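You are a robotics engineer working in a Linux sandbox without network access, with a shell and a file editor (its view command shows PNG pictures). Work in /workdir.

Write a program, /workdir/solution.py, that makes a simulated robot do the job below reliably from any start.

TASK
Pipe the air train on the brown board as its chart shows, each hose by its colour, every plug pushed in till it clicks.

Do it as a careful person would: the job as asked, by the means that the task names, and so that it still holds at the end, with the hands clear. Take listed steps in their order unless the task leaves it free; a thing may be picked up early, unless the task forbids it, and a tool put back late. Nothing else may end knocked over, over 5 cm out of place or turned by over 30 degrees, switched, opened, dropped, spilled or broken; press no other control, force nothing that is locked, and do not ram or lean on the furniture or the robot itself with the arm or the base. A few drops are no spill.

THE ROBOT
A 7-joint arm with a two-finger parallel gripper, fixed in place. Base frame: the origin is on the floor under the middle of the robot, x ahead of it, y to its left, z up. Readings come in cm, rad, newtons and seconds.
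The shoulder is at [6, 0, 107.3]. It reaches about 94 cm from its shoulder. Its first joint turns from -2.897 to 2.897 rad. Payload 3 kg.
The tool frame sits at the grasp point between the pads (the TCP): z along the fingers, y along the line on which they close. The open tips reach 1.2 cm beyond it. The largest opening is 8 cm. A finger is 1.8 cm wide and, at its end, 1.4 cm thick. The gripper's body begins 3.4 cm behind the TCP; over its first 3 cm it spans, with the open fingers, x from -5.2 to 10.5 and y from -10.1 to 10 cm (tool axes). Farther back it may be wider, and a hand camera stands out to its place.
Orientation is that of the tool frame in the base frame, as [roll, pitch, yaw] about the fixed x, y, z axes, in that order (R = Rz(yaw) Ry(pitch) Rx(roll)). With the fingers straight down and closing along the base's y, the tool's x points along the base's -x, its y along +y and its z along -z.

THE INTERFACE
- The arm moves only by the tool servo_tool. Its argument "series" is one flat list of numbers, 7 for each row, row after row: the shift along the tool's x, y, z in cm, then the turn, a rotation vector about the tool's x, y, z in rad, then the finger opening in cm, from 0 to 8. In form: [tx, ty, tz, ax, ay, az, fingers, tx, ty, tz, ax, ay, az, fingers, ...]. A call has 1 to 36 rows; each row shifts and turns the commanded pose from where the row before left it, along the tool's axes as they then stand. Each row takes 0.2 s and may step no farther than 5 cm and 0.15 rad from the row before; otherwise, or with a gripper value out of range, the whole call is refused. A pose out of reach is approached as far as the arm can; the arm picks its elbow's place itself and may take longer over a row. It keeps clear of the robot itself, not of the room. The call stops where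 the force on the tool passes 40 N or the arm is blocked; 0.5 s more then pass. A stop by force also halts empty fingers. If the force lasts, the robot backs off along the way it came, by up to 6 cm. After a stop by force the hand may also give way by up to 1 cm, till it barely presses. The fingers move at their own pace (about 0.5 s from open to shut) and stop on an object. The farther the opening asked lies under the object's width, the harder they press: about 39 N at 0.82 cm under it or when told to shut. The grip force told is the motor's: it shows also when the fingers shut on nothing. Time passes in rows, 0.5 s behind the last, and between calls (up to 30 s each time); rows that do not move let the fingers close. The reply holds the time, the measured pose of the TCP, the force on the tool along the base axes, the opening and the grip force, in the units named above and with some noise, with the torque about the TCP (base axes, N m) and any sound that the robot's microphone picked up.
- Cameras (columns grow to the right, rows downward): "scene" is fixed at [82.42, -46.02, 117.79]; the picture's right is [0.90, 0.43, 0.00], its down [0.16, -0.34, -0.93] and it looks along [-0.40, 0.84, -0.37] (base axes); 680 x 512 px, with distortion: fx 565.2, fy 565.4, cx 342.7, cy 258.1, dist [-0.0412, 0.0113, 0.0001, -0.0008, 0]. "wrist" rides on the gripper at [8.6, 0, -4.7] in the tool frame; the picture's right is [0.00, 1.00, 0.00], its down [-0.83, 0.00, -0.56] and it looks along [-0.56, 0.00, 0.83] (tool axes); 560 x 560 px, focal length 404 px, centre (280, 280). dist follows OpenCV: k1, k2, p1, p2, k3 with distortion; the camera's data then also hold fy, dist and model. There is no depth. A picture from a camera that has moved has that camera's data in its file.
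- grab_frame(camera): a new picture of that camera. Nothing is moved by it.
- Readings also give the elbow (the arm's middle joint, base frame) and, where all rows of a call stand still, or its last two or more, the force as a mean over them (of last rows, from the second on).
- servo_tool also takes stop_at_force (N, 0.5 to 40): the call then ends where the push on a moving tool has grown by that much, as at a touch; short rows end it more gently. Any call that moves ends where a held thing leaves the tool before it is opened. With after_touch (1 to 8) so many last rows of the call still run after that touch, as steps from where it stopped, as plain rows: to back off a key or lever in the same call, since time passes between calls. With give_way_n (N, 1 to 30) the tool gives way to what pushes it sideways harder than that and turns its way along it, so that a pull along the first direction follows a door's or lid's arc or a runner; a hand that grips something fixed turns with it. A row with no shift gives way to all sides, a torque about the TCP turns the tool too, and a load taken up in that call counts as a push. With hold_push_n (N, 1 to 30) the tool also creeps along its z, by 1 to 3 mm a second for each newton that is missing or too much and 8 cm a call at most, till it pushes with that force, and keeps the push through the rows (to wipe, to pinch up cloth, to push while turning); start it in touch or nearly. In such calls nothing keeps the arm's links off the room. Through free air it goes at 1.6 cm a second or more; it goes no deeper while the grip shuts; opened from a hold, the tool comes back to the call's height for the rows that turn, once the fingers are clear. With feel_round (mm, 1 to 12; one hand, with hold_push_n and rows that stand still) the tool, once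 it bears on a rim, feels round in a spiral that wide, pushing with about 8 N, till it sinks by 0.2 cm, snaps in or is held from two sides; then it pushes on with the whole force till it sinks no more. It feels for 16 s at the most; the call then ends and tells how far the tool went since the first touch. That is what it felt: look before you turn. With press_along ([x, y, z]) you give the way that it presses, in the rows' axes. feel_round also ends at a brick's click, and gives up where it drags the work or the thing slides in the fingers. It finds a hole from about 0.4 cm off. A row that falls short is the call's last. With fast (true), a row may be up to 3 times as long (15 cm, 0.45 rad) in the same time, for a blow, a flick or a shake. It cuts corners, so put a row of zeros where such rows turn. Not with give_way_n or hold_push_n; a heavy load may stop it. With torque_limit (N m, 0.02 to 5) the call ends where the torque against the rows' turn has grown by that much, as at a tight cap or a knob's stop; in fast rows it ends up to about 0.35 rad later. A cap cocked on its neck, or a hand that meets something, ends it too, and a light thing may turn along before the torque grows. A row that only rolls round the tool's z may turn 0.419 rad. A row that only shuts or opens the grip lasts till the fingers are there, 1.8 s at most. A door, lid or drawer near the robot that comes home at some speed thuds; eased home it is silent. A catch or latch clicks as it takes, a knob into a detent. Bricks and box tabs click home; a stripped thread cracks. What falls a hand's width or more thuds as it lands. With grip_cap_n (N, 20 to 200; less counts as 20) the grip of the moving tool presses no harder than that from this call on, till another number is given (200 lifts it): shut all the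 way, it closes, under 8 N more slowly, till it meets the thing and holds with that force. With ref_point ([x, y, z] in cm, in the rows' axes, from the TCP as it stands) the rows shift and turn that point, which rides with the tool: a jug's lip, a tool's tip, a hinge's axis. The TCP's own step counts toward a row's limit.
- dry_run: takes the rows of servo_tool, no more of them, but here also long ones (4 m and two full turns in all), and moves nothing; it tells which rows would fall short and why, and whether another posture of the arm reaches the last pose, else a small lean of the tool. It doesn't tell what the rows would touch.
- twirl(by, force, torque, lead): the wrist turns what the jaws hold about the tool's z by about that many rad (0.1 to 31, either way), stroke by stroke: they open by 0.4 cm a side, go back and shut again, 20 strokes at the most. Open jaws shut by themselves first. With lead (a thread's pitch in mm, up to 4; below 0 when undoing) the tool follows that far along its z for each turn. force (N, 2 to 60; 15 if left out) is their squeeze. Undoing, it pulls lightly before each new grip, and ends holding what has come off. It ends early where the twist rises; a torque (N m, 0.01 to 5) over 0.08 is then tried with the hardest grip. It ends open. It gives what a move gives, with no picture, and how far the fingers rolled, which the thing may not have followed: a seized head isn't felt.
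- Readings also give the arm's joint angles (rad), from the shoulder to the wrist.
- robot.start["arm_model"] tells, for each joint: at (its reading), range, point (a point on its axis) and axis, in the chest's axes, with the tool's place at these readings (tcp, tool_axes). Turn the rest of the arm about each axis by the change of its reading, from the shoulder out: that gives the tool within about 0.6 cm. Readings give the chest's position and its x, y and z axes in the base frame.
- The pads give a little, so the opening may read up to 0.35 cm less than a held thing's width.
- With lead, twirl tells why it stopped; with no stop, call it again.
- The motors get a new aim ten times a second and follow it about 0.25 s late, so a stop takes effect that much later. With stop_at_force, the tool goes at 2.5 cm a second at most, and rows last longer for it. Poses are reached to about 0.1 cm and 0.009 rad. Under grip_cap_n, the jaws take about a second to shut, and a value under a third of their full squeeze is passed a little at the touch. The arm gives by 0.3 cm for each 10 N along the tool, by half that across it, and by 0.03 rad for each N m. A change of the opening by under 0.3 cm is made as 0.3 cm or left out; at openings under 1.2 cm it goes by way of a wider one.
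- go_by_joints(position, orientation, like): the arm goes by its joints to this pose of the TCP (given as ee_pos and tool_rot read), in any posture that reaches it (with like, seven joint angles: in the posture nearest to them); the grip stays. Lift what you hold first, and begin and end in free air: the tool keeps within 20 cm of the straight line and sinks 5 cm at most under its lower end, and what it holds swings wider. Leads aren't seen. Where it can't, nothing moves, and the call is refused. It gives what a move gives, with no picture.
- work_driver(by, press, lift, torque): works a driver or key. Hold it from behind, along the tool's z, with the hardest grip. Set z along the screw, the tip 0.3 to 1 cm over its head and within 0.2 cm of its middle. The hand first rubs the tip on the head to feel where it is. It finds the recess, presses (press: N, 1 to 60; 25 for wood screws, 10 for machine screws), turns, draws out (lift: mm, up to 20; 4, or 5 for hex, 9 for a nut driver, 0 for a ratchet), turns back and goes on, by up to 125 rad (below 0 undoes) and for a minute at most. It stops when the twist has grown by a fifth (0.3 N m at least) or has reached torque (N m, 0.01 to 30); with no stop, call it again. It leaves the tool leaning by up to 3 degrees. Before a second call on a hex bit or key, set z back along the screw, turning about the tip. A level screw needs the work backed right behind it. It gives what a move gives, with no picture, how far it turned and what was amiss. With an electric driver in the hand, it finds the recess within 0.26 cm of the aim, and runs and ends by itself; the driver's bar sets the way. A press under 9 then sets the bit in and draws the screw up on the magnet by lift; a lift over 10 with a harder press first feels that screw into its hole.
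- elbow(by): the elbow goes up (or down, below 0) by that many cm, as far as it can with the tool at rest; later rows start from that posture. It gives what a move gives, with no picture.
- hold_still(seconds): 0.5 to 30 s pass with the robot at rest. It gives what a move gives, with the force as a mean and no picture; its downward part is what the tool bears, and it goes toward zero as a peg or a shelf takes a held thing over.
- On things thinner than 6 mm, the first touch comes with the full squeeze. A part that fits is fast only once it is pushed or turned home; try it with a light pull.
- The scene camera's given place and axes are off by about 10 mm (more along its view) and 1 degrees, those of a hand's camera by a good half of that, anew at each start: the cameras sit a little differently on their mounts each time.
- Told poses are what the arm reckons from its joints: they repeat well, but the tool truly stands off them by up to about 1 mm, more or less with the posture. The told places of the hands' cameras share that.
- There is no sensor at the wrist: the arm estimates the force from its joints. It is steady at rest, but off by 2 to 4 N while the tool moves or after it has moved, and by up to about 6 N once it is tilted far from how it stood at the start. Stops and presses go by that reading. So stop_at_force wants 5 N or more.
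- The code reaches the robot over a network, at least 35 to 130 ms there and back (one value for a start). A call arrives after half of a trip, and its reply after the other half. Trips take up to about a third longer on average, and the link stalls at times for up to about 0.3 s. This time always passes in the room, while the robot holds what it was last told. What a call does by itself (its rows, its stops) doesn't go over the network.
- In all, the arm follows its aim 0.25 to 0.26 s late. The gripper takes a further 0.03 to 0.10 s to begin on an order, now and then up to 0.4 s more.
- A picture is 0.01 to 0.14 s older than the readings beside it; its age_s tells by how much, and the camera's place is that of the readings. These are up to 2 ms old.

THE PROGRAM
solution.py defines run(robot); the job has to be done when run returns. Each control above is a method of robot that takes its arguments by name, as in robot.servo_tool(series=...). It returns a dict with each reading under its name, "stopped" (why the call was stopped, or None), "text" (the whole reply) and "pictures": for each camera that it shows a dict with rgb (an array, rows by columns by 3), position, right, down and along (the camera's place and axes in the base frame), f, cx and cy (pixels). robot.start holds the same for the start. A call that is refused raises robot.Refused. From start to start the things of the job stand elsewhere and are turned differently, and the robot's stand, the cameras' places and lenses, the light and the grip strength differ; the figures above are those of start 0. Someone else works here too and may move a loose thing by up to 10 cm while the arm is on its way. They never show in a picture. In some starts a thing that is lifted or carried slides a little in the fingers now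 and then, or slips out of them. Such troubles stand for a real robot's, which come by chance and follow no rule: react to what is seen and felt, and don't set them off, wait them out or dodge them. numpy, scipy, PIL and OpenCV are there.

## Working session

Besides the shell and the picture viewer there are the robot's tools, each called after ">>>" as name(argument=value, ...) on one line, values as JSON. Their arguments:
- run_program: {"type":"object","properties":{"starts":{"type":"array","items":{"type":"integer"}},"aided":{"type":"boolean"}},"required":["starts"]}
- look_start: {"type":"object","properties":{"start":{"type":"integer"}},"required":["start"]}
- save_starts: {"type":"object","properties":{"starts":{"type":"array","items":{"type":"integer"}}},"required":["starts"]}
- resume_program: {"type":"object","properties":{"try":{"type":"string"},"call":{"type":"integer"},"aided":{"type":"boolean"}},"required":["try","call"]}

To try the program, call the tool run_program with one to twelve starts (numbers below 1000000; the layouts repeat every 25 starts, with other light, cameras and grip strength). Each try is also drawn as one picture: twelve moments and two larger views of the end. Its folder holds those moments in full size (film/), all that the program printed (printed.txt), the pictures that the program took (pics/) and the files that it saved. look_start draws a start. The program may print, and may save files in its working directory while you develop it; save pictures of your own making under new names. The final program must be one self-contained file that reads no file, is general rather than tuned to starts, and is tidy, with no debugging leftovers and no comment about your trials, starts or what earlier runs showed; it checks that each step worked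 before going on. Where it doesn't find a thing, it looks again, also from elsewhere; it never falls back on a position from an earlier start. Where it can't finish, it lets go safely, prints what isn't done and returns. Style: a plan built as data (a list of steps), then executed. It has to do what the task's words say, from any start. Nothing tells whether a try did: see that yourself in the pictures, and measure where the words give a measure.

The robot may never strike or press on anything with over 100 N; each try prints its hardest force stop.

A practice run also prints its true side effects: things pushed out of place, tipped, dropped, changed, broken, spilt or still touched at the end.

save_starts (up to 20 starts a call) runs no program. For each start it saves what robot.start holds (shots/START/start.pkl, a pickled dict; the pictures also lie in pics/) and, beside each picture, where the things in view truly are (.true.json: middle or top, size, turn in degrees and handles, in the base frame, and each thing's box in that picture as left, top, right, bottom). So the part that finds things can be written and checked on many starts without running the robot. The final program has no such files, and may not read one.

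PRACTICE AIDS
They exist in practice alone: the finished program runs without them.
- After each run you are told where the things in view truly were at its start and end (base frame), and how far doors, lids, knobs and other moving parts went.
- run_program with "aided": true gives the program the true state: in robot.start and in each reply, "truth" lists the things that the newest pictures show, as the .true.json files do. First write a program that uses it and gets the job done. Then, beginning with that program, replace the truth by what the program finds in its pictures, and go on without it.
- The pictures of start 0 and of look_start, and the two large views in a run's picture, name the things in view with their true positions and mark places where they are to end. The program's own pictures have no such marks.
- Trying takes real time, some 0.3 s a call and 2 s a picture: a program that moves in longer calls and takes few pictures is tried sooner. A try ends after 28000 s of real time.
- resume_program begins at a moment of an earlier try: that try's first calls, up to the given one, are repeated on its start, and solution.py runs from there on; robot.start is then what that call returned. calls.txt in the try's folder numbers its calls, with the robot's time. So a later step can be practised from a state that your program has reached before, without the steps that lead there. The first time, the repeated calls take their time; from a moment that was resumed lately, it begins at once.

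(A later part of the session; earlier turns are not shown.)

View /workdir/tmp/w.png

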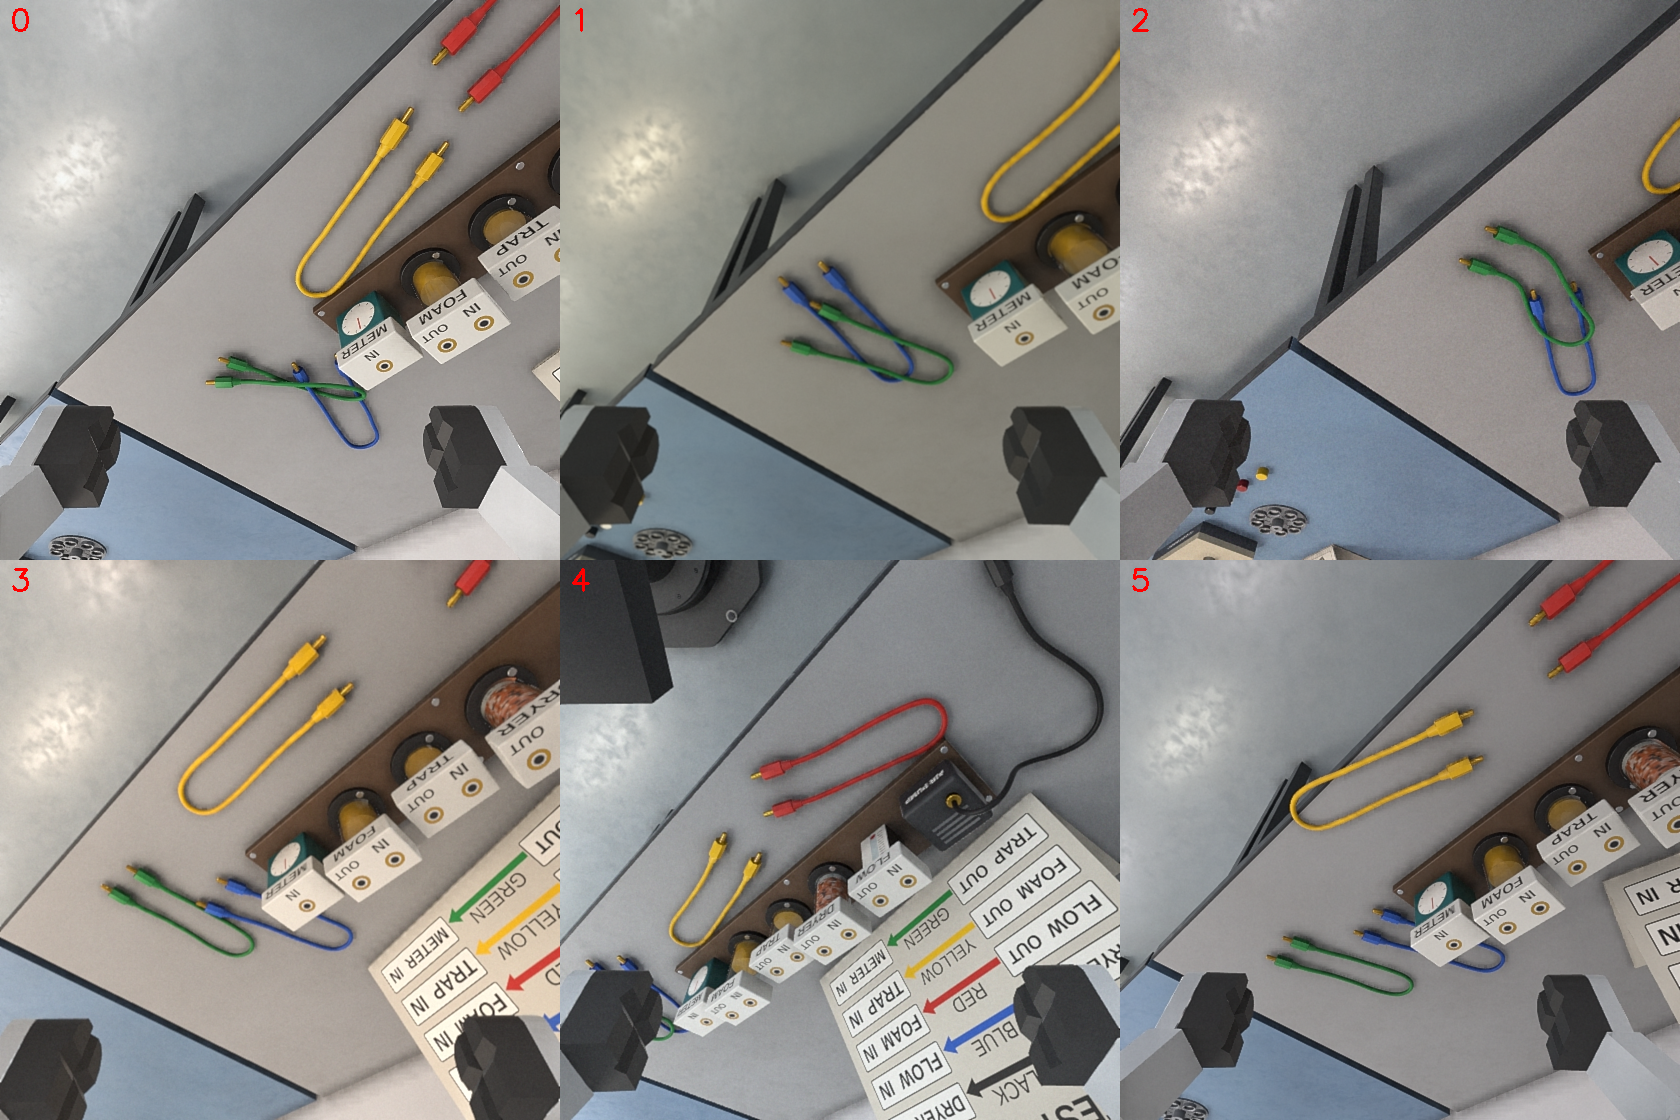

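```bash
cd /workdir; which gcc g++ cc clang; python3 -c "
import numpy, scipy, cv2, PIL; print(numpy.__version__, scipy.__version__, cv2.__version__, PIL.__version__)
import pkgutil; print([m.name for m in pkgutil.iter_modules() if 'site-packages' in str(getattr(m.module_finder,'path',''))])"; free -g; df -h /workdir | tail -1
mkdir -p dev; cat > dev/base0.py <<'EOF'
import numpy as np, cv2, pickle, time
from scipy.spatial.transform import Rotation as Rot

def unit(v):
    v = np.asarray(v, float); return v / np.linalg.norm(v)
def rotv(v): return Rot.from_rotvec(v).as_matrix()
UP = np.array([0, 0, 1.])
def frame(z, x):
    z = unit(z); x = unit(x - z * (np.dot(x, z))); return np.column_stack([x, np.cross(z, x), z])

class Arm:
    def __init__(s, robot):
        s.r = robot; s.last = robot.start; s.open = robot.start['opening']; s.log = []
    @property
    def p(s): return np.array(s.last['ee_pos'], float)
    @property
    def R(s): return Rot.from_euler('xyz', s.last['tool_rot']).as_matrix()
    @property
    def q(s): return np.array(s.last['joint angles'], float)
    def note(s, tag, rep):
        s.log.append((tag, rep)); return rep
    def rows(s, poses, step=4.0, turn=0.12):
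        p, R = s.p, s.R; out = []
        for p1, R1 in poses:
            p1 = np.asarray(p1, float)
            w = Rot.from_matrix(R.T @ R1).as_rotvec()
            n = max(1, int(np.ceil(max(np.linalg.norm(p1 - p) / step, np.linalg.norm(w) / turn))))
            d = (p1 - p) / n
            for i in range(n):
                out.append([*(R.T @ d), *(w / n), s.open]); R = R @ rotv(w / n)
            p = p1
        return out
    def move(s, poses, step=4.0, turn=0.12, opening=None, tag='', **kw):
        if opening is not None: s.open = opening
        rows = s.rows(poses, step, turn)
        for i in range(0, len(rows), 36):
            s.last = s.r.servo_tool(series=[float(x) for r in rows[i:i + 36] for x in r], **kw)
            s.note('move ' + tag, s.last)
            if s.last['stopped']: print('STOP', tag, s.last['stopped']); break
        return s.last
    def grip(s, o, **kw):
        s.open = o
        s.last = s.r.servo_tool(series=[0, 0, 0, 0, 0, 0, o], **kw); return s.note('grip', s.last)
    def shot(s, cam='wrist', tag=''):
        rep = s.r.grab_frame(camera=cam); s.note('shot ' + tag, rep); return rep['pictures'][cam]
    def save(s):
        pickle.dump(s.log, open('log.pkl', 'wb'))
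CAM = np.array([8.6, 0, -4.7])
def look_pose(target, direction, dist, updir):
    """tool pose with the camera at dist from target looking along direction; picture's top toward updir"""
    Rc = frame(direction, np.asarray(updir, float))
    R = Rc @ rotv([0, np.radians(34.2), 0])
    return np.asarray(target) - dist * unit(direction) - R @ CAM, R
EOF
cat > dev/e1.py <<'EOF'
def run(robot):
    a = Arm(robot)
    print(robot.start.keys())
    t0=time.time()
    c = np.array([45., 38., 85.]); u = unit([0.76, -0.65, 0]); n = np.array([-u[1], u[0], 0])
    for s in (-14, 0, 14):
        for el in (85, 55):
            d = np.cos(np.radians(el)) * n - np.sin(np.radians(el)) * UP
            r = a.move([look_pose(c + s * u - 2*n, d, 27, -n)])
            print(r['text'], list(r.get('pictures', {})), time.time()-t0)
            p = a.shot()
            print(time.time()-t0)
    print(a.log[-1][1]['text'], a.log[-1][1].keys())
    a.shot('scene')
    a.save()
EOF
cat dev/base0.py dev/e1.py > solution.py
```

```text
2.3.5 1.16.1 4.12.0 12.3.0
['OpenGL', 'PIL', 'absl', 'etils', 'fsspec', 'glfw', 'importlib_resources', 'mujoco', 'numpy', 'scipy', 'typing_extensions', 'zipp']
               total        used        free      shared  buff/cache   available
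Mem:               3           0           3           0           0           3
Swap:              0           0           0
/dev/vda        252G  1.4G   80G   2% /
which: no gcc in (/usr/local/sbin:/usr/local/bin:/usr/sbin:/usr/bin:/sbin:/bin)
which: no g++ in (/usr/local/sbin:/usr/local/bin:/usr/sbin:/usr/bin:/sbin:/bin)
which: no cc in (/usr/local/sbin:/usr/local/bin:/usr/sbin:/usr/bin:/sbin:/bin)
which: no clang in (/usr/local/sbin:/usr/local/bin:/usr/sbin:/usr/bin:/sbin:/bin)
```

>>> run_program(starts=[0], aided=true)

```text
start 0: the program ran to its end; ended at 12 s after 13 calls; force stops 0; side effects: none; picture: runs/004_start0/film.png
truly, at the start (base frame, cm): blue air hose middle [80.5, 24.2, 74.5]; blue hose plug middle [71.1, 16.7, 74.8], turned 25.0 degrees; blue hose plug middle [69.5, 22.2, 74.7], turned -93.0 degrees; red air hose middle [25.3, 37.2, 74.4]; red hose plug middle [35.7, 31.5, 74.7], turned 43.0 degrees; red hose plug middle [32.0, 28.3, 74.7], turned 42.0 degrees; yellow air hose middle [50.7, 21.1, 74.4]; yellow hose plug middle [39.4, 24.6, 74.7], turned -125.0 degrees; yellow hose plug middle [42.4, 28.4, 74.7], turned -127.0 degrees; green air hose middle [73.0, 17.6, 75.2]; green hose plug middle [72.5, 6.1, 74.8], turned -1.0 degrees; green hose plug middle [68.9, 8.0, 74.9], turned -17.0 degrees; black air hose middle [23.8, 64.0, 76.9]; black hose plug middle [12.1, 59.5, 74.7], turned -55.0 degrees
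truly, at the end (base frame, cm): blue air hose middle [80.5, 24.2, 74.5]; blue hose plug middle [71.1, 16.7, 74.8], turned 25.0 degrees; blue hose plug middle [69.5, 22.2, 74.7], turned -93.0 degrees; red air hose middle [25.3, 37.2, 74.4]; red hose plug middle [35.7, 31.5, 74.7], turned 43.0 degrees; red hose plug middle [32.0, 28.3, 74.7], turned 42.0 degrees; yellow air hose middle [50.7, 21.1, 74.4]; yellow hose plug middle [39.4, 24.6, 74.7], turned -125.0 degrees; yellow hose plug middle [42.4, 28.4, 74.7], turned -127.0 degrees; green air hose middle [73.0, 17.6, 75.2]; green hose plug middle [72.5, 6.1, 74.8], turned -1.0 degrees; green hose plug middle [68.9, 8.0, 74.9], turned -17.0 degrees; black air hose middle [23.8, 64.0, 76.9]; black hose plug middle [12.1, 59.5, 74.7], turned -55.0 degrees
ool's z of: [1.92, -4.538]
chest position: [0.01, -0.0, 107.3]
chest axes: [[1.0, 0.0, 0.0], [0.0, 1.0, 0.0], [0.0, 0.0, 1.0]] [] 0.9975347518920898
1.752530813217163
clock: 4.0
ee_pos: [28.7, 40.34, 102.44]
tool_rot: [3.138, 0.017, -2.281]
force: [-2.0, 0.7, -0.9]
ft_torque: [-0.04, -0.44, 0.1]
opening: 8.0
grip_force: 0.1
joint angles: [0.737, -0.215, 0.316, 2.431, 0.086, 0.899, 0.133]
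elbow: [5.0, 2.49, 139.78]
joints allow a turn about the tool's z of: [1.92, -3.84]
chest position: [0.01, -0.0, 107.3]
chest axes: [[1.0, 0.0, 0.0], [0.0, 1.0, 0.0], [0.0, 0.0, 1.0]] [] 2.508676290512085
3.172800302505493
clock: 6.3
ee_pos: [45.43, 38.73, 103.71]
tool_rot: [3.14, -0.506, -2.285]
force: [-1.3, 0.1, -0.6]
ft_torque: [0.01, -0.07, 0.29]
opening: 8.0
grip_force: 0.0
joint angles: [0.618, 0.375, 0.201, 1.611, -0.087, 1.67, -0.019]
elbow: [20.6, 12.4, 133.7]
joints allow a turn about the tool's z of: [2.094, -4.189]
chest position: [0.01, -0.0, 107.3]
chest axes: [[1.0, 0.0, 0.0], [0.0, 1.0, 0.0], [0.0, 0.0, 1.0]] [] 4.020731210708618
4.866825580596924
clock: 7.9
ee_pos: [39.26, 31.25, 102.54]
tool_rot: [-3.137, 0.011, -2.276]
force: [0.8, -0.3, -1.1]
ft_torque: [0.03, -0.03, 0.22]
opening: 8.0
grip_force: 0.0
joint angles: [0.565, -0.225, 0.187, 2.445, 0.049, 0.908, -0.148]
elbow: [5.9, 1.7, 139.89]
joints allow a turn about the tool's z of: [2.269, -3.665]
chest position: [-0.0, -0.0, 107.3]
chest axes: [[1.0, 0.0, 0.0001], [0.0, 1.0, 0.0], [-0.0001, 0.0, 1.0]] [] 5.4719438552856445
6.023411750793457
clock: 10.3
ee_pos: [56.25, 29.59, 103.62]
tool_rot: [3.14, -0.506, -2.272]
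force: [-0.3, -1.1, 0.3]
ft_torque: [0.12, -0.01, -0.08]
opening: 8.0
grip_force: 0.1
joint angles: [0.532, 0.456, 0.063, 1.484, -0.159, 1.691, -0.253]
elbow: [24.1, 11.31, 132.0]
joints allow a turn about the tool's z of: [2.443, -3.491]
chest position: [0.01, -0.0, 107.3]
chest axes: [[1.0, 0.0, 0.0], [0.0, 1.0, 0.0], [0.0, 0.0, 1.0]] [] 6.9083240032196045
7.526854038238525
clock: 11.9
ee_pos: [49.83, 22.09, 102.46]
tool_rot: [-3.14, 0.012, -2.285]
force: [0.5, 0.0, -0.8]
ft_torque: [-0.04, 0.02, 0.14]
opening: 8.0
grip_force: 0.1
joint angles: [0.431, -0.119, 0.033, 2.337, 0.01, 0.911, -0.398]
elbow: [9.9, 2.09, 139.69]
joints allow a turn about the tool's z of: [2.443, -3.142]
chest position: [0.02, -0.0, 107.3]
chest axes: [[1.0, 0.0, -0.0001], [0.0, 1.0, 0.0], [0.0001, 0.0, 1.0]] [] 8.14107084274292
8.93612813949585
taken dict_keys(['stopped', 'text', 'taken', 'truth', 'pictures'])
```

```bash
cd /workdir; ls runs/004_start0 runs/004_start0/pics; cat runs/004_start0/calls.txt | head -5 | cut -c1-300; head -3 runs/004_start0/printed.txt; cat > dev/mont.py <<'EOF'
import sys, cv2, numpy as np
def mont(ims, out, cols=3, scale=1.0):
    ims=[cv2.imread(i) if isinstance(i,str) else i for i in ims]
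    ims=[cv2.resize(i,None,fx=scale,fy=scale,interpolation=cv2.INTER_AREA if scale<1 else cv2.INTER_CUBIC) for i in ims]
    H=max(i.shape[0] for i in ims); W=max(i.shape[1] for i in ims)
    rows=(len(ims)+cols-1)//cols
    m=np.zeros((rows*H,cols*W,3),np.uint8)
    for k,i in enumerate(ims): m[k//cols*H:k//cols*H+i.shape[0],k%cols*W:k%cols*W+i.shape[1]]=i
    cv2.imwrite(out,m)
if __name__=='__main__':
    ims=[]
    for f in sys.argv[4:]:
        i=cv2.imread(f); cv2.putText(i,f.split('/')[-1][:-4],(5,20),0,0.6,(255,0,255),2); ims.append(i)
    mont(ims,sys.argv[1],int(sys.argv[2]),float(sys.argv[3]))
EOF
python3 dev/mont.py tmp/m.png 3 1 $(ls runs/004_start0/pics/*wrist.png | tail -6)
```

```text
runs/004_start0:
calls.txt
film
film.png
log.pkl
pics
printed.txt
solution.py

runs/004_start0/pics:
000_scene.json
000_scene.png
000_wrist.json
000_wrist.png
002_wrist.json
002_wrist.png
004_wrist.json
004_wrist.png
007_wrist.json
007_wrist.png
009_wrist.json
009_wrist.png
011_wrist.json
011_wrist.png
014_wrist.json
014_wrist.png
015_scene.json
015_scene.png
1 2.4 s servo_tool
2 2.4 s grab_frame
3 4.0 s servo_tool
4 4.0 s grab_frame
5 6.3 s servo_tool
dict_keys(['stopped', 'text', 'clock', 'ee_pos', 'tool_rot', 'force', 'ft_torque', 'opening', 'grip_force', 'joint angles', 'elbow', 'chest position', 'chest axes', 'truth', 'pictures', 'arm_model'])
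clock: 2.4
ee_pos: [34.88, 47.79, 103.6]
```

View /workdir/tmp/m.png

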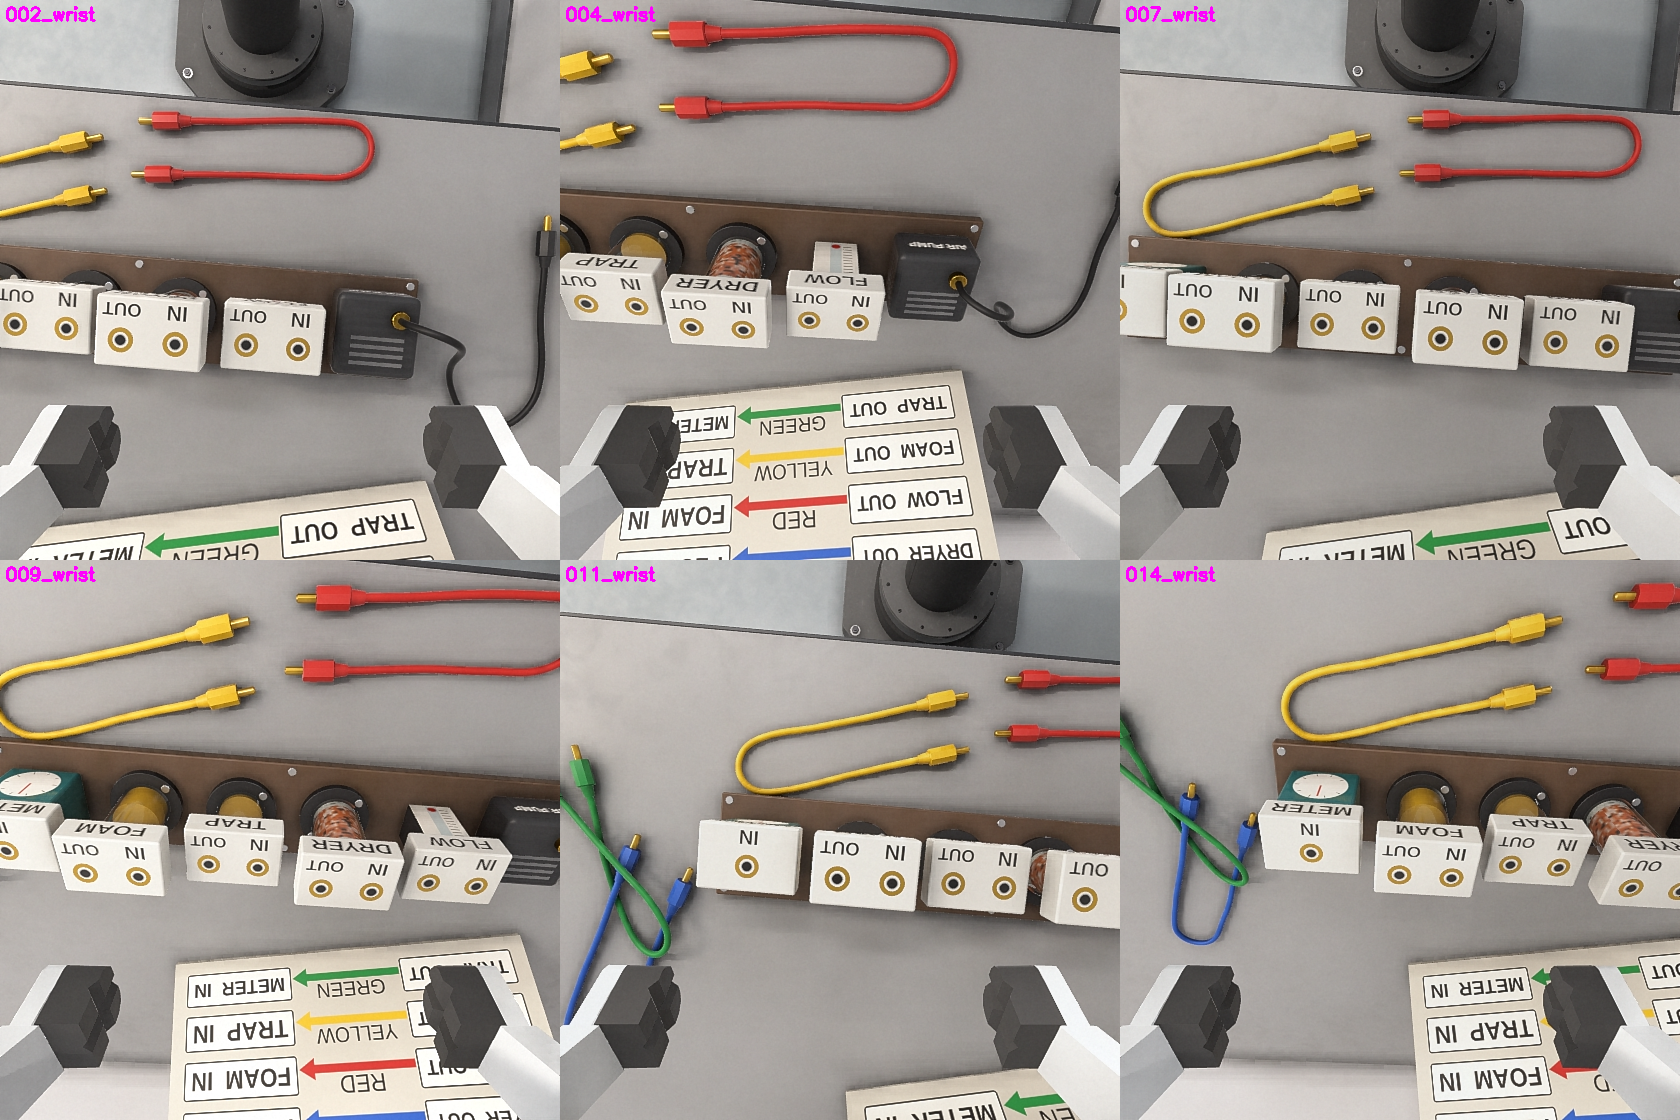

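```bash
cd /workdir; cat > dev/t1.py <<'EOF'
import pickle, numpy as np, cv2, sys
sys.path.insert(0,'dev')
from mont import mont
log=pickle.load(open('runs/004_start0/log.pkl','rb'))
pics=[r['pictures']['wrist'] for t,r in log if t.startswith('shot') and 'wrist' in r['pictures']]
a=pics[0]['rgb'][250:400,80:440,::-1]; b=pics[1]['rgb'][0:150,0:360,::-1]; c=pics[0]['rgb'][400:550,0:360,::-1]
mont([a,b],'tmp/m.png',1,3.5)
print({k:v for k,v in pics[0].items() if k!='rgb'})
print(pics[0]['rgb'][345,230:262])
EOF
python3 dev/t1.py
```

```text
{'position': array([ 31.56,  43.82, 111.96]), 'right': array([-0.7627,  0.6467, -0.0022]), 'down': array([0.6444, 0.7602, 0.0837]), 'along': array([ 0.0558,  0.0624, -0.9965]), 'f': 403.9, 'cx': 280.0, 'cy': 280.0, 'age_s': 0.036}
[[206 200 192]
 [208 201 194]
 [210 203 192]
 [230 217 192]
 [155 130  80]
 [167 131  59]
 [172 135  55]
 [165 131  62]
 [199 175 132]
 [241 229 209]
 [194 189 181]
 [ 86  84  81]
 [ 41  39  38]
 [ 50  49  50]
 [ 51  51  51]
 [ 48  49  47]
 [ 51  50  50]
 [ 51  51  50]
 [ 49  48  47]
 [ 43  41  40]
 [ 43  41  39]
 [159 155 151]
 [234 227 215]
 [236 218 189]
 [159 129  73]
 [170 135  58]
 [170 134  59]
 [158 130  75]
 [234 218 190]
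 [232 224 210]
 [225 220 209]
 [226 220 209]]
```

View /workdir/tmp/m.png

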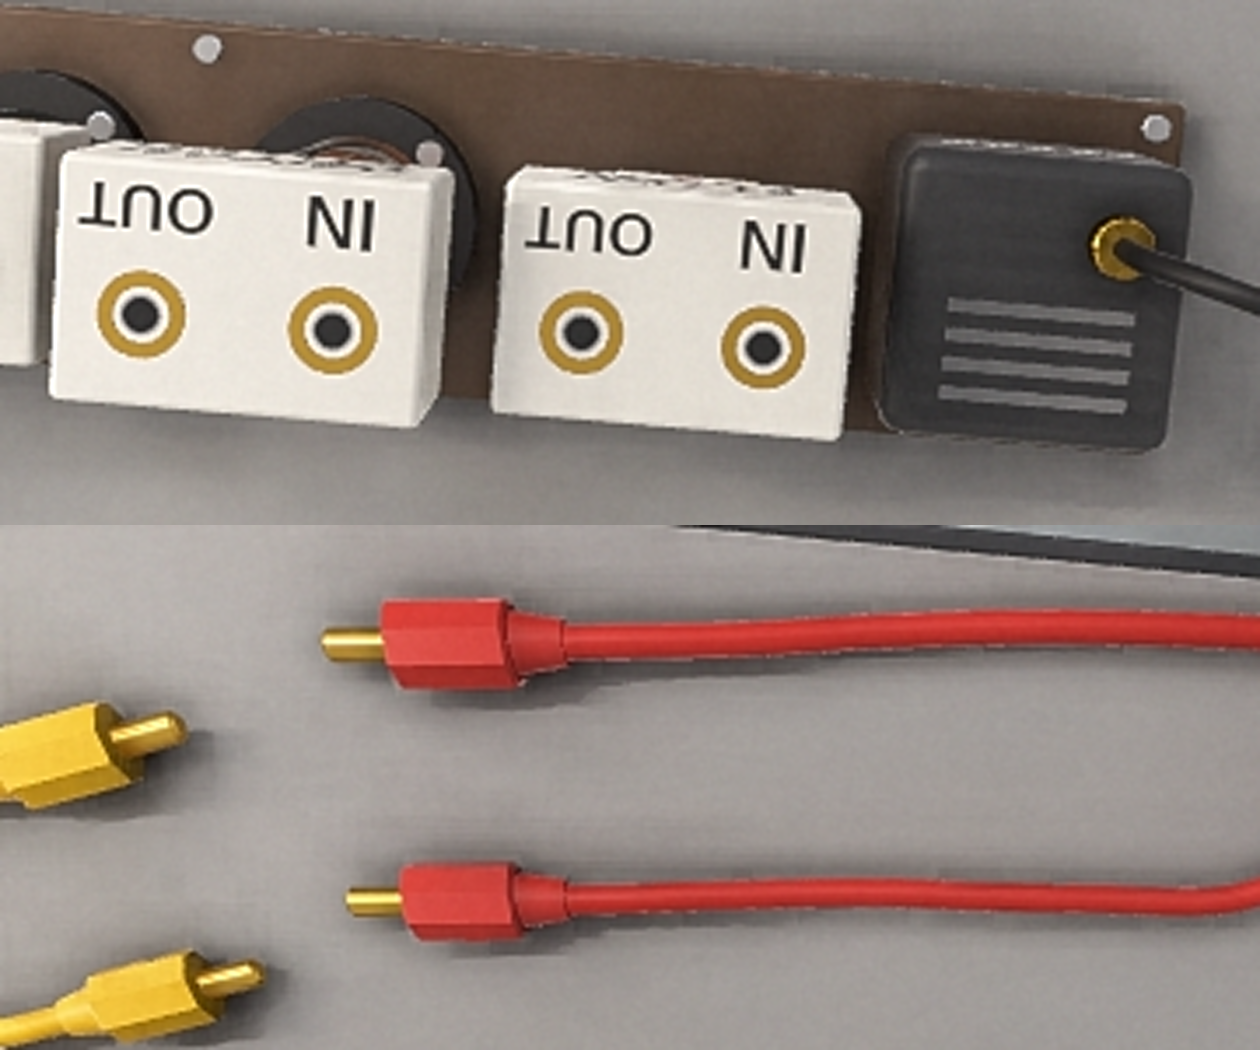

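```bash
cd /workdir; cat > dev/vis0.py <<'EOF'
import numpy as np, cv2
from scipy.optimize import least_squares
from scipy.spatial.transform import Rotation as Rot
from scipy.ndimage import map_coordinates

def find_rings(rgb):
    """Pixel centres of brass rings with a dark hole on a white face."""
    im = rgb.astype(np.float32)
    g = cv2.GaussianBlur(im, (0, 0), 0.7)
    yel = (g[..., 0] - g[..., 2]) / (g[..., 0] + g[..., 2] + 20)
    lum = g.mean(2)
    mask = ((yel > np.median(yel) + 0.16) & (lum > 40)).astype(np.uint8)
    cs, hier = cv2.findContours(mask, cv2.RETR_CCOMP, cv2.CHAIN_APPROX_NONE)
    out = []
    ang = np.linspace(0, 2 * np.pi, 48, endpoint=False)
    for c, h in zip(cs, hier[0] if cs else []):
        if h[3] >= 0 or h[2] < 0 or not 20 < len(c) < 300: continue
        (x, y), (A, B), t = cv2.fitEllipse(c)
        if min(A, B) < 0.4 * max(A, B) or abs(cv2.contourArea(c) / (np.pi * A * B / 4) - 1) > 0.12: continue
        t = np.radians(t)
        M = np.array([[np.cos(t), -np.sin(t)], [np.sin(t), np.cos(t)]]) @ np.diag([A / 2, B / 2])
        d = (M @ np.array([np.cos(ang), np.sin(ang)])).T
        rr = np.linspace(0, 1.5, 61)
        P = np.array([x, y]) + d[:, None] * rr[None, :, None]
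        L = map_coordinates(g[..., 2], [P[..., 1], P[..., 0]], order=1)
        white = np.median(L[:, 54:58]); brass = np.median(L[:, 33:37])
        if np.median(L[:, :8]) > 0.6 * white or white < 1.4 * brass: continue
        half = (white + brass) / 2
        pts = []
        for k in range(len(ang)):
            j = 35 + np.argmax(L[k, 35:] > half)
            if j > 35:
                r = rr[j - 1] + 0.025 * (half - L[k, j - 1]) / (L[k, j] - L[k, j - 1])
                pts.append(np.array([x, y]) + d[k] * r)
        if len(pts) < 44: continue
        (x, y), (A, B), t = cv2.fitEllipse(np.array(pts, np.float32))
        out.append((x + 0.5, y + 0.5, max(A, B)))
    return np.array(out).reshape(-1, 3)
EOF
cat > dev/t2.py <<'EOF'
import pickle, numpy as np, cv2, sys
sys.path.insert(0,'dev')
from vis0 import *
np.set_printoptions(precision=2,suppress=True,linewidth=150)
log=pickle.load(open('runs/004_start0/log.pkl','rb'))
pics=[r['pictures']['wrist'] for t,r in log if t.startswith('shot') and 'wrist' in r['pictures']]
obs=[]
def cam(p,x):
    R=np.column_stack([p['right'],p['down'],p['along']])
    return p['position']+R@x[:3], R@Rot.from_rotvec(x[3:6]).as_matrix()
pts=[]
for i,p in enumerate(pics):
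    r=find_rings(p['rgb']); print(len(r))
    C,R=cam(p,np.zeros(6))
    for u,v,s in r:
        d=R@np.array([(u-280)/p['f'],(v-280)/p['f'],1]); P=C+d*1.55*p['f']/s
        k=[j for j,Q in enumerate(pts) if np.linalg.norm((Q-P)[:2])<1.7]
        if not k: pts.append(P); k=[len(pts)-1]
        obs.append((i,k[0],u,v,s))
pts=np.array(pts); print(pts)
def res(x):
    P=x[7:].reshape(-1,3); o=[]
    for i,k,u,v,s in obs:
        C,R=cam(pics[i],x); c=R.T@(P[k]-C); f=pics[i]['f']
        o+= [280+f*c[0]/c[2]-u,280+f*c[1]/c[2]-v, 0.2*(x[6]*f/c[2]-s)]
    return np.r_[o,x[:3]/0.5*0.2,x[3:6]/0.01*0.2]
s=least_squares(res,np.r_[np.zeros(6),1.55,pts.ravel()],loss='soft_l1',f_scale=0.5)
print(s.x[:3],np.degrees(s.x[3:6]),s.x[6]); P=s.x[7:].reshape(-1,3); P=P[np.argsort(P[:,0])]; print(P); print(np.linalg.norm(np.diff(P[:,:2],axis=0),axis=1))
print(np.std(s.fun[:-6].reshape(-1,3),0)); cov=np.linalg.inv(s.jac.T@s.jac)*0.04; print(np.sqrt(np.diag(cov))[:10]*10)
u=P[-1]-P[0]; u[2]=0; u/=np.linalg.norm(u); n=np.array([-u[1],u[0],0]); print((P-P[0])@np.c_[u,n], u)
pickle.dump((s.x[:6],P),open('tmp/cal0.pkl','wb'))
EOF
python3 dev/t2.py
```

```text
6
6
8
8
6
6
[[35.03 49.64 86.22]
 [37.42 47.24 86.22]
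 [40.38 44.21 87.65]
 [42.72 41.84 87.73]
 [45.6  38.89 86.17]
 [47.74 36.63 86.5 ]
 [41.11 40.57 88.11]
 [43.22 37.57 87.17]
 [44.54 35.3  87.95]
 [49.33 35.41 86.07]
 [52.29 32.42 87.83]
 [54.56 30.09 88.01]
 [43.23 39.82 87.26]
 [35.36 45.99 87.44]
 [37.68 44.31 86.87]
 [50.93 31.17 87.99]
 [52.64 28.76 88.55]
 [56.   29.   87.47]
 [60.15 24.78 85.99]
 [47.27 34.85 86.51]
 [49.63 32.88 86.14]]
[-0.15  0.34 -0.39] [-0.2   3.98 -1.22] 1.6840865215196439
[[33.62 48.51 86.95]
 [34.08 51.87 83.93]
 [36.22 46.85 86.2 ]
 [36.7  49.23 84.05]
 [38.83 41.45 89.9 ]
 [40.21 45.87 85.25]
 [42.1  39.21 87.69]
 [42.53 42.32 86.27]
 [43.05 43.29 84.5 ]
 [43.47 40.99 88.43]
 [45.73 37.37 86.17]
 [45.75 37.31 85.85]
 [46.16 39.52 83.89]
 [48.43 35.34 85.29]
 [48.97 37.14 83.4 ]
 [50.8  30.01 89.77]
 [51.43 33.4  86.5 ]
 [52.52 33.77 84.65]
 [54.78 31.41 85.52]
 [55.14 30.83 85.43]
 [59.76 26.36 83.51]]
[3.39 5.46 2.43 8.07 4.63 6.92 3.13 1.1  2.33 4.27 0.07 2.24 4.76 1.88 7.36 3.44 1.15 3.27 0.68 6.43]
[10.    2.4   0.35]
[4.59 2.97 0.81 0.09 0.09 0.01 0.15 3.93 3.96 1.26]
[[ 0.    0.  ]
 [-1.83  2.86]
 [ 3.06  0.42]
 [ 1.88  2.54]
 [ 8.53 -2.02]
 [ 6.73  2.25]
 [12.47 -1.61]
 [10.8   1.04]
 [10.57  2.12]
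 [12.37  0.63]
 [16.43 -0.67]
 [16.49 -0.7 ]
 [15.37  1.25]
 [19.8  -0.47]
 [19.05  1.25]
 [25.06 -3.  ]
 [23.36 -0.01]
 [23.94  0.98]
 [27.19  0.63]
 [27.84  0.43]
 [34.26  0.  ]] [ 0.76 -0.65  0.  ]
```

```bash
cd /workdir; sed -i 's/d\*1.55/d*1.7/; s/np.zeros(6),1.55/np.zeros(6),1.7/' dev/t2.py; python3 dev/t2.py
```

```text
6
6
8
8
6
6
[[35.36 50.2  83.73]
 [37.98 47.57 83.73]
 [41.24 44.25 85.3 ]
 [43.8  41.64 85.39]
 [46.95 38.41 83.68]
 [49.3  35.93 84.04]
 [45.17 37.94 85.24]
 [46.62 35.46 86.1 ]
 [53.28 32.19 85.49]
 [55.77 29.64 85.68]
 [35.52 48.06 85.52]
 [60.85 24.7  83.47]]
[-0.25 -0.07 -0.69] [-0.07 -0.09 -0.1 ] 1.7579896800310908
[[35.52 48.35 85.29]
 [35.61 50.12 83.66]
 [38.32 47.42 83.66]
 [41.71 44.02 85.17]
 [44.07 37.66 87.76]
 [44.38 41.32 85.2 ]
 [47.28 35.06 86.15]
 [47.79 37.93 83.2 ]
 [50.48 35.24 83.2 ]
 [53.85 31.83 85.22]
 [56.54 29.14 85.22]
 [61.29 24.42 83.19]]
[1.77 3.82 4.8  6.78 3.67 6.9  2.92 3.81 4.79 3.8  6.7 ]
[0.21 2.39 0.14]
[3.61 2.45 0.18 0.09 0.01 0.   0.12 2.75 2.38 0.55]
[[ 0.    0.  ]
 [-1.14  1.36]
 [ 2.68  1.23]
 [ 7.48  1.04]
 [13.54 -2.02]
 [11.27  0.87]
 [17.66 -1.74]
 [16.07  0.71]
 [19.88  0.57]
 [24.67  0.36]
 [28.47  0.22]
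 [35.16  0.  ]] [ 0.73 -0.68  0.  ]
```

```bash
cd /workdir; cat > dev/kin0.py <<'EOF'
class Kin:
    def __init__(s, start):
        m = start['arm_model']; c = np.array(start['chest position']); A = np.array(start['chest axes']).T
        s.q0 = np.array(m['at']); s.lim = np.array(m['range'])
        s.pt = np.array(m['point']) @ A.T + c; s.ax = np.array([unit(a) for a in m['axis']]) @ A.T
        s.tcp = A @ np.array(m['tcp']) + c; s.R0 = Rot.from_matrix(A @ np.array(m['tool_axes']).T).as_matrix()
        s.K = np.array([np.cross(np.eye(3), a) for a in s.ax]); s.K2 = s.K @ s.K
    def fk(s, q):
        d = q - s.q0
        E = np.eye(3) + np.sin(d)[:, None, None] * s.K + (1 - np.cos(d))[:, None, None] * s.K2
        R = np.eye(3); t = np.zeros(3); P = np.empty((7, 3)); A = np.empty((7, 3))
        for i in range(7):
            P[i] = R @ s.pt[i] + t; A[i] = R @ s.ax[i]
            R = R @ E[i]; t = P[i] - R @ s.pt[i]
        return R @ s.tcp + t, R @ s.R0, P, A
    def ik(s, p, R, q, iters=60, margin=0.03):
        q = np.array(q, float); lo, hi = s.lim[:, 0] + margin, s.lim[:, 1] - margin
        for it in range(iters):
            p1, R1, P, A = s.fk(q)
            e = np.r_[(p - p1) / 30, cv2.Rodrigues(R @ R1.T)[0].ravel()]
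            if e @ e < 1e-6: return q
            J = np.vstack([np.cross(A, p1 - P).T / 30, A.T])
            w = np.ones(7)
            for k in range(2):
                dq = w * (J.T @ np.linalg.solve((J * w) @ J.T + 1e-3 * np.eye(6), e))
                bad = ((q <= lo) & (dq < 0)) | ((q >= hi) & (dq > 0))
                if not bad.any(): break
                w[bad] = 0
            q = np.clip(q + dq * min(1, 0.5 / (np.abs(dq).max() + 1e-9)), lo, hi)
        return None
EOF
cat > dev/t3.py <<'EOF'
exec(open('dev/base0.py').read()); exec(open('dev/kin0.py').read())
np.set_printoptions(precision=2,suppress=True,linewidth=150)
st=pickle.load(open('shots/0/start.pkl','rb')); K=Kin(st)
log=pickle.load(open('runs/004_start0/log.pkl','rb'))
for t,r in log[:4]:
    if 'ee_pos' in r: print(K.fk(np.array(r['joint angles']))[0]-r['ee_pos'])
n=unit([0.707,0.707,0]); rng=np.random.default_rng(0)
for S in ([35.6,50.1,83.7],[47.8,37.9,83.2],[61.3,24.4,83.2]):
  for th in (0,15,30):
    for up in (1,-1):
        z=n*np.cos(np.radians(th))-UP*np.sin(np.radians(th)); R=frame(z,up*UP); p=np.array(S)+[0,0,1.6]-0.5*z
        sols=[]
        for k in range(150):
            q=rng.uniform(K.lim[:,0],K.lim[:,1]); q[0]=rng.uniform(-1,2.4); q[1]=rng.uniform(-0.5,1.2); q[2]=rng.uniform(-1.5,1.5)
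            q=K.ik(p,R,q)
            if q is None: continue
            _,_,P,A=K.fk(q); m=np.minimum(q-K.lim[:,0],K.lim[:,1]-q).min()
            if P[3,2]>100 and abs(q[2])<1.7: sols.append((m,q,P[4,2]-74,P[3,2]))
        for lab,f in (('unfl',lambda q:abs(q[4])<1.3),('flip',lambda q:abs(q[4])>=1.3)):
            ss=[x for x in sols if f(x[1])]
            if ss:
                b=max(ss,key=lambda x:x[0]); print(S[0],th,'camup' if up>0 else 'camdn',lab,len(ss),'margin %.2f'%b[0],b[1],'wrist h %.1f elbow %.0f'%b[2:])
EOF
python3 dev/t3.py
```

```text
[ 0.05 -0.08  0.02]
[-0.03  0.02  0.03]
35.6 0 camup flip 72 margin 0.45 [ 2.35  1.09 -1.01  2.35 -2.41  0.92  0.6 ] wrist h 18.6 elbow 118
35.6 0 camdn flip 38 margin 0.41 [ 2.25  0.96 -0.93  2.36 -2.45  1.02 -2.65] wrist h 19.0 elbow 121
35.6 15 camup flip 51 margin 0.17 [ 2.12  0.72 -0.92  2.35 -2.69  0.78  0.38] wrist h 24.7 elbow 128
35.6 15 camdn flip 23 margin 0.17 [ 2.09  0.69 -0.89  2.35 -2.69  0.79 -2.79] wrist h 24.8 elbow 128
35.6 30 camup flip 55 margin 0.21 [ 0.27  0.51  0.77  2.34 -2.66  0.75 -0.59] wrist h 28.2 elbow 132
35.6 30 camdn flip 56 margin 0.17 [ 1.    0.37  0.07  2.3  -2.69  0.61 -3.4 ] wrist h 29.3 elbow 134
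47.8 0 camup flip 78 margin 0.31 [-0.69  1.3   1.04  2.43  2.55  1.05 -0.92] wrist h 16.1 elbow 112
47.8 0 camdn flip 59 margin 0.23 [ 2.24  1.49 -1.06  2.44 -2.56  1.07 -2.01] wrist h 14.5 elbow 106
61.3 0 camup flip 73 margin 0.57 [-0.88  1.15  1.03  2.23  2.25  0.78 -0.49] wrist h 18.6 elbow 116
61.3 0 camdn flip 65 margin 0.41 [-0.29  0.67  0.5   2.3   2.45  1.21 -3.23] wrist h 19.5 elbow 127
61.3 15 camup flip 46 margin 0.36 [-0.6   0.75  0.86  2.24  2.5   0.7  -0.24] wrist h 24.6 elbow 127
61.3 15 camdn flip 40 margin 0.35 [-0.38  0.61  0.65  2.26  2.51  0.81 -3.22] wrist h 24.7 elbow 129
61.3 30 camup flip 60 margin 0.38 [ 0.7   0.45 -0.33  2.24  2.48  0.7   0.47] wrist h 28.2 elbow 132
61.3 30 camdn flip 37 margin 0.38 [ 0.64  0.45 -0.28  2.23  2.48  0.69 -2.7 ] wrist h 28.3 elbow 132
```

```bash
cd /workdir; cat > dev/t4.py <<'EOF'
exec(open('dev/base0.py').read()); exec(open('dev/kin0.py').read())
from scipy.optimize import minimize
np.set_printoptions(precision=2,suppress=True,linewidth=150)
st=pickle.load(open('shots/0/start.pkl','rb')); K=Kin(st)
for r in (48,52,56,60,65,70):
  for yaw in (0,10,20,30):
    row=[]
    for th in (25,30,35,40,45,50):
        n=np.array([np.cos(np.radians(yaw)),np.sin(np.radians(yaw)),0])
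        z=n*np.cos(np.radians(th))-UP*np.sin(np.radians(th)); R=frame(z,-UP); p=np.array([6+r,0,85.2])
        K.lim[5,0]=-2
        out=[]
        for q3 in (0,-0.7,0.7):
            K.lim[2]=[q3-0.031,q3+0.031]
            q=K.ik(p,R,[-q3,0.3,q3,2.4,0,-0.3,0],200)
            out.append(q[5]+0.576 if q is not None else -9)
        row.append('%5.2f/%5.2f(%.1f)'%(out[0],max(out[1:]),0 if q is None else q[4]))
    print(r,yaw,*row)
EOF
python3 dev/t4.py
```

```text
48 0 -0.82/-0.82(0.0) -0.69/-0.71(0.1) -0.55/-0.58(0.2) -0.41/-0.45(0.2) -0.26/-0.30(0.3) -0.11/-0.15(0.4)
48 10 -0.79/-0.67(-0.2) -0.67/-0.58(-0.1) -0.53/-0.47(-0.1) -0.39/-0.35(-0.0) -0.25/-0.22(0.0) -0.10/-0.08(0.1)
48 20 -0.73/-0.48(-0.5) -0.61/-0.41(-0.4) -0.49/-0.32(-0.3) -0.35/-0.22(-0.3) -0.22/-0.11(-0.2) -0.08/ 0.02(-0.2)
48 30 -0.66/-0.27(-0.7) -0.54/-0.22(-0.7) -0.42/-0.15(-0.6) -0.30/-0.07(-0.6) -0.18/ 0.02(-0.6) -0.05/ 0.13(-0.6)
52 0 -0.71/-0.72(0.0) -0.59/-0.61(0.1) -0.46/-0.49(0.2) -0.32/-0.36(0.3) -0.18/-0.23(0.3) -0.03/-0.09(0.4)
52 10 -0.70/-0.58(-0.2) -0.57/-0.49(-0.1) -0.44/-0.38(-0.0) -0.31/-0.26(0.0) -0.17/-0.14(0.1) -0.02/-0.01(0.2)
52 20 -0.65/-0.41(-0.4) -0.53/-0.34(-0.4) -0.41/-0.24(-0.3) -0.28/-0.14(-0.3) -0.14/-0.03(-0.2) -0.01/ 0.09(-0.2)
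52 30 -0.59/-0.22(-0.7) -0.48/-0.16(-0.7) -0.36/-0.08(-0.6) -0.24/ 0.00(-0.6) -0.12/ 0.10(-0.6) -0.00/ 0.20(-0.6)
56 0 -0.62/-0.63(0.1) -0.50/-0.53(0.1) -0.37/-0.41(0.2) -0.24/-0.29(0.3) -0.10/-0.16(0.4)  0.04/-0.03(0.5)
56 10 -0.60/-0.50(-0.2) -0.48/-0.41(-0.1) -0.36/-0.30(-0.0) -0.23/-0.19(0.1) -0.09/-0.06(0.1)  0.05/ 0.06(0.3)
56 20 -0.57/-0.34(-0.4) -0.45/-0.26(-0.4) -0.33/-0.17(-0.3) -0.20/-0.07(-0.2) -0.07/ 0.04(-0.2)  0.06/ 0.16(-0.1)
56 30 -0.52/-0.17(-0.7) -0.41/-0.10(-0.7) -0.30/-0.02(-0.6) -0.18/ 0.07(-0.6) -0.07/ 0.17(-0.6)  0.05/ 0.27(-0.5)
60 0 -0.53/-0.54(0.1) -0.41/-0.44(0.2) -0.28/-0.33(0.3) -0.15/-0.21(0.4) -0.02/-0.09(0.5)  0.12/ 0.03(0.7)
60 10 -0.51/-0.42(-0.2) -0.40/-0.32(-0.1) -0.27/-0.22(0.0) -0.15/-0.11(0.1) -0.01/ 0.01(0.2)  0.12/ 0.13(0.4)
60 20 -0.49/-0.27(-0.4) -0.37/-0.18(-0.3) -0.25/-0.09(-0.3) -0.13/ 0.01(-0.2) -0.00/ 0.12(-0.1)  0.12/ 0.23(0.0)
60 30 -0.46/-0.10(-0.8) -0.35/-0.03(-0.7) -0.24/ 0.06(-0.7) -0.13/ 0.15(-0.6) -0.02/ 0.24(-0.6)  0.08/ 0.35(-0.5)
65 0 -0.41/-0.44(0.1) -0.30/-0.34(0.2) -0.18/-0.23(0.3) -0.05/-0.13(0.5)  0.08/-0.02(0.6)  0.21/ 0.09(0.9)
65 10 -0.40/-0.31(-0.1) -0.29/-0.22(-0.0) -0.17/-0.12(0.1) -0.05/-0.01(0.2)  0.08/ 0.10(0.4)  0.22/ 0.21(0.7)
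65 20 -0.39/-0.17(-0.4) -0.27/-0.08(-0.3) -0.16/ 0.01(-0.3) -0.04/ 0.11(-0.1)  0.08/ 0.21(0.0)  0.20/ 0.32(0.3)
65 30 -0.37/-0.01(-0.8) -0.27/ 0.07(-0.8) -0.16/ 0.16(-0.7) -0.06/ 0.25(-0.7)  0.03/ 0.34(-0.6)  0.09/ 0.44(-0.5)
70 0 -0.30/-0.33(0.2) -0.19/-0.24(0.3) -0.07/-0.14(0.4)  0.06/-0.04(0.6)  0.18/ 0.06(0.8)  0.31/ 0.12(1.3)
70 10 -0.29/-0.21(-0.1) -0.18/-0.12(0.0) -0.06/-0.02(0.1)  0.06/ 0.08(0.3)  0.18/ 0.18(0.6)  0.32/ 0.27(1.4)
70 20 -0.28/-0.06(-0.4) -0.18/ 0.02(-0.3) -0.06/ 0.11(-0.2)  0.05/ 0.21(-0.1)  0.16/ 0.30(0.2)  0.19/-0.16(0.0)
70 30 -0.29/ 0.09(-0.9) -0.19/ 0.17(-0.9) -0.09/ 0.27(-0.9) -0.01/ 0.37(-0.9)  0.05/-0.33(0.0)  0.04/ 0.54(-0.5)
```

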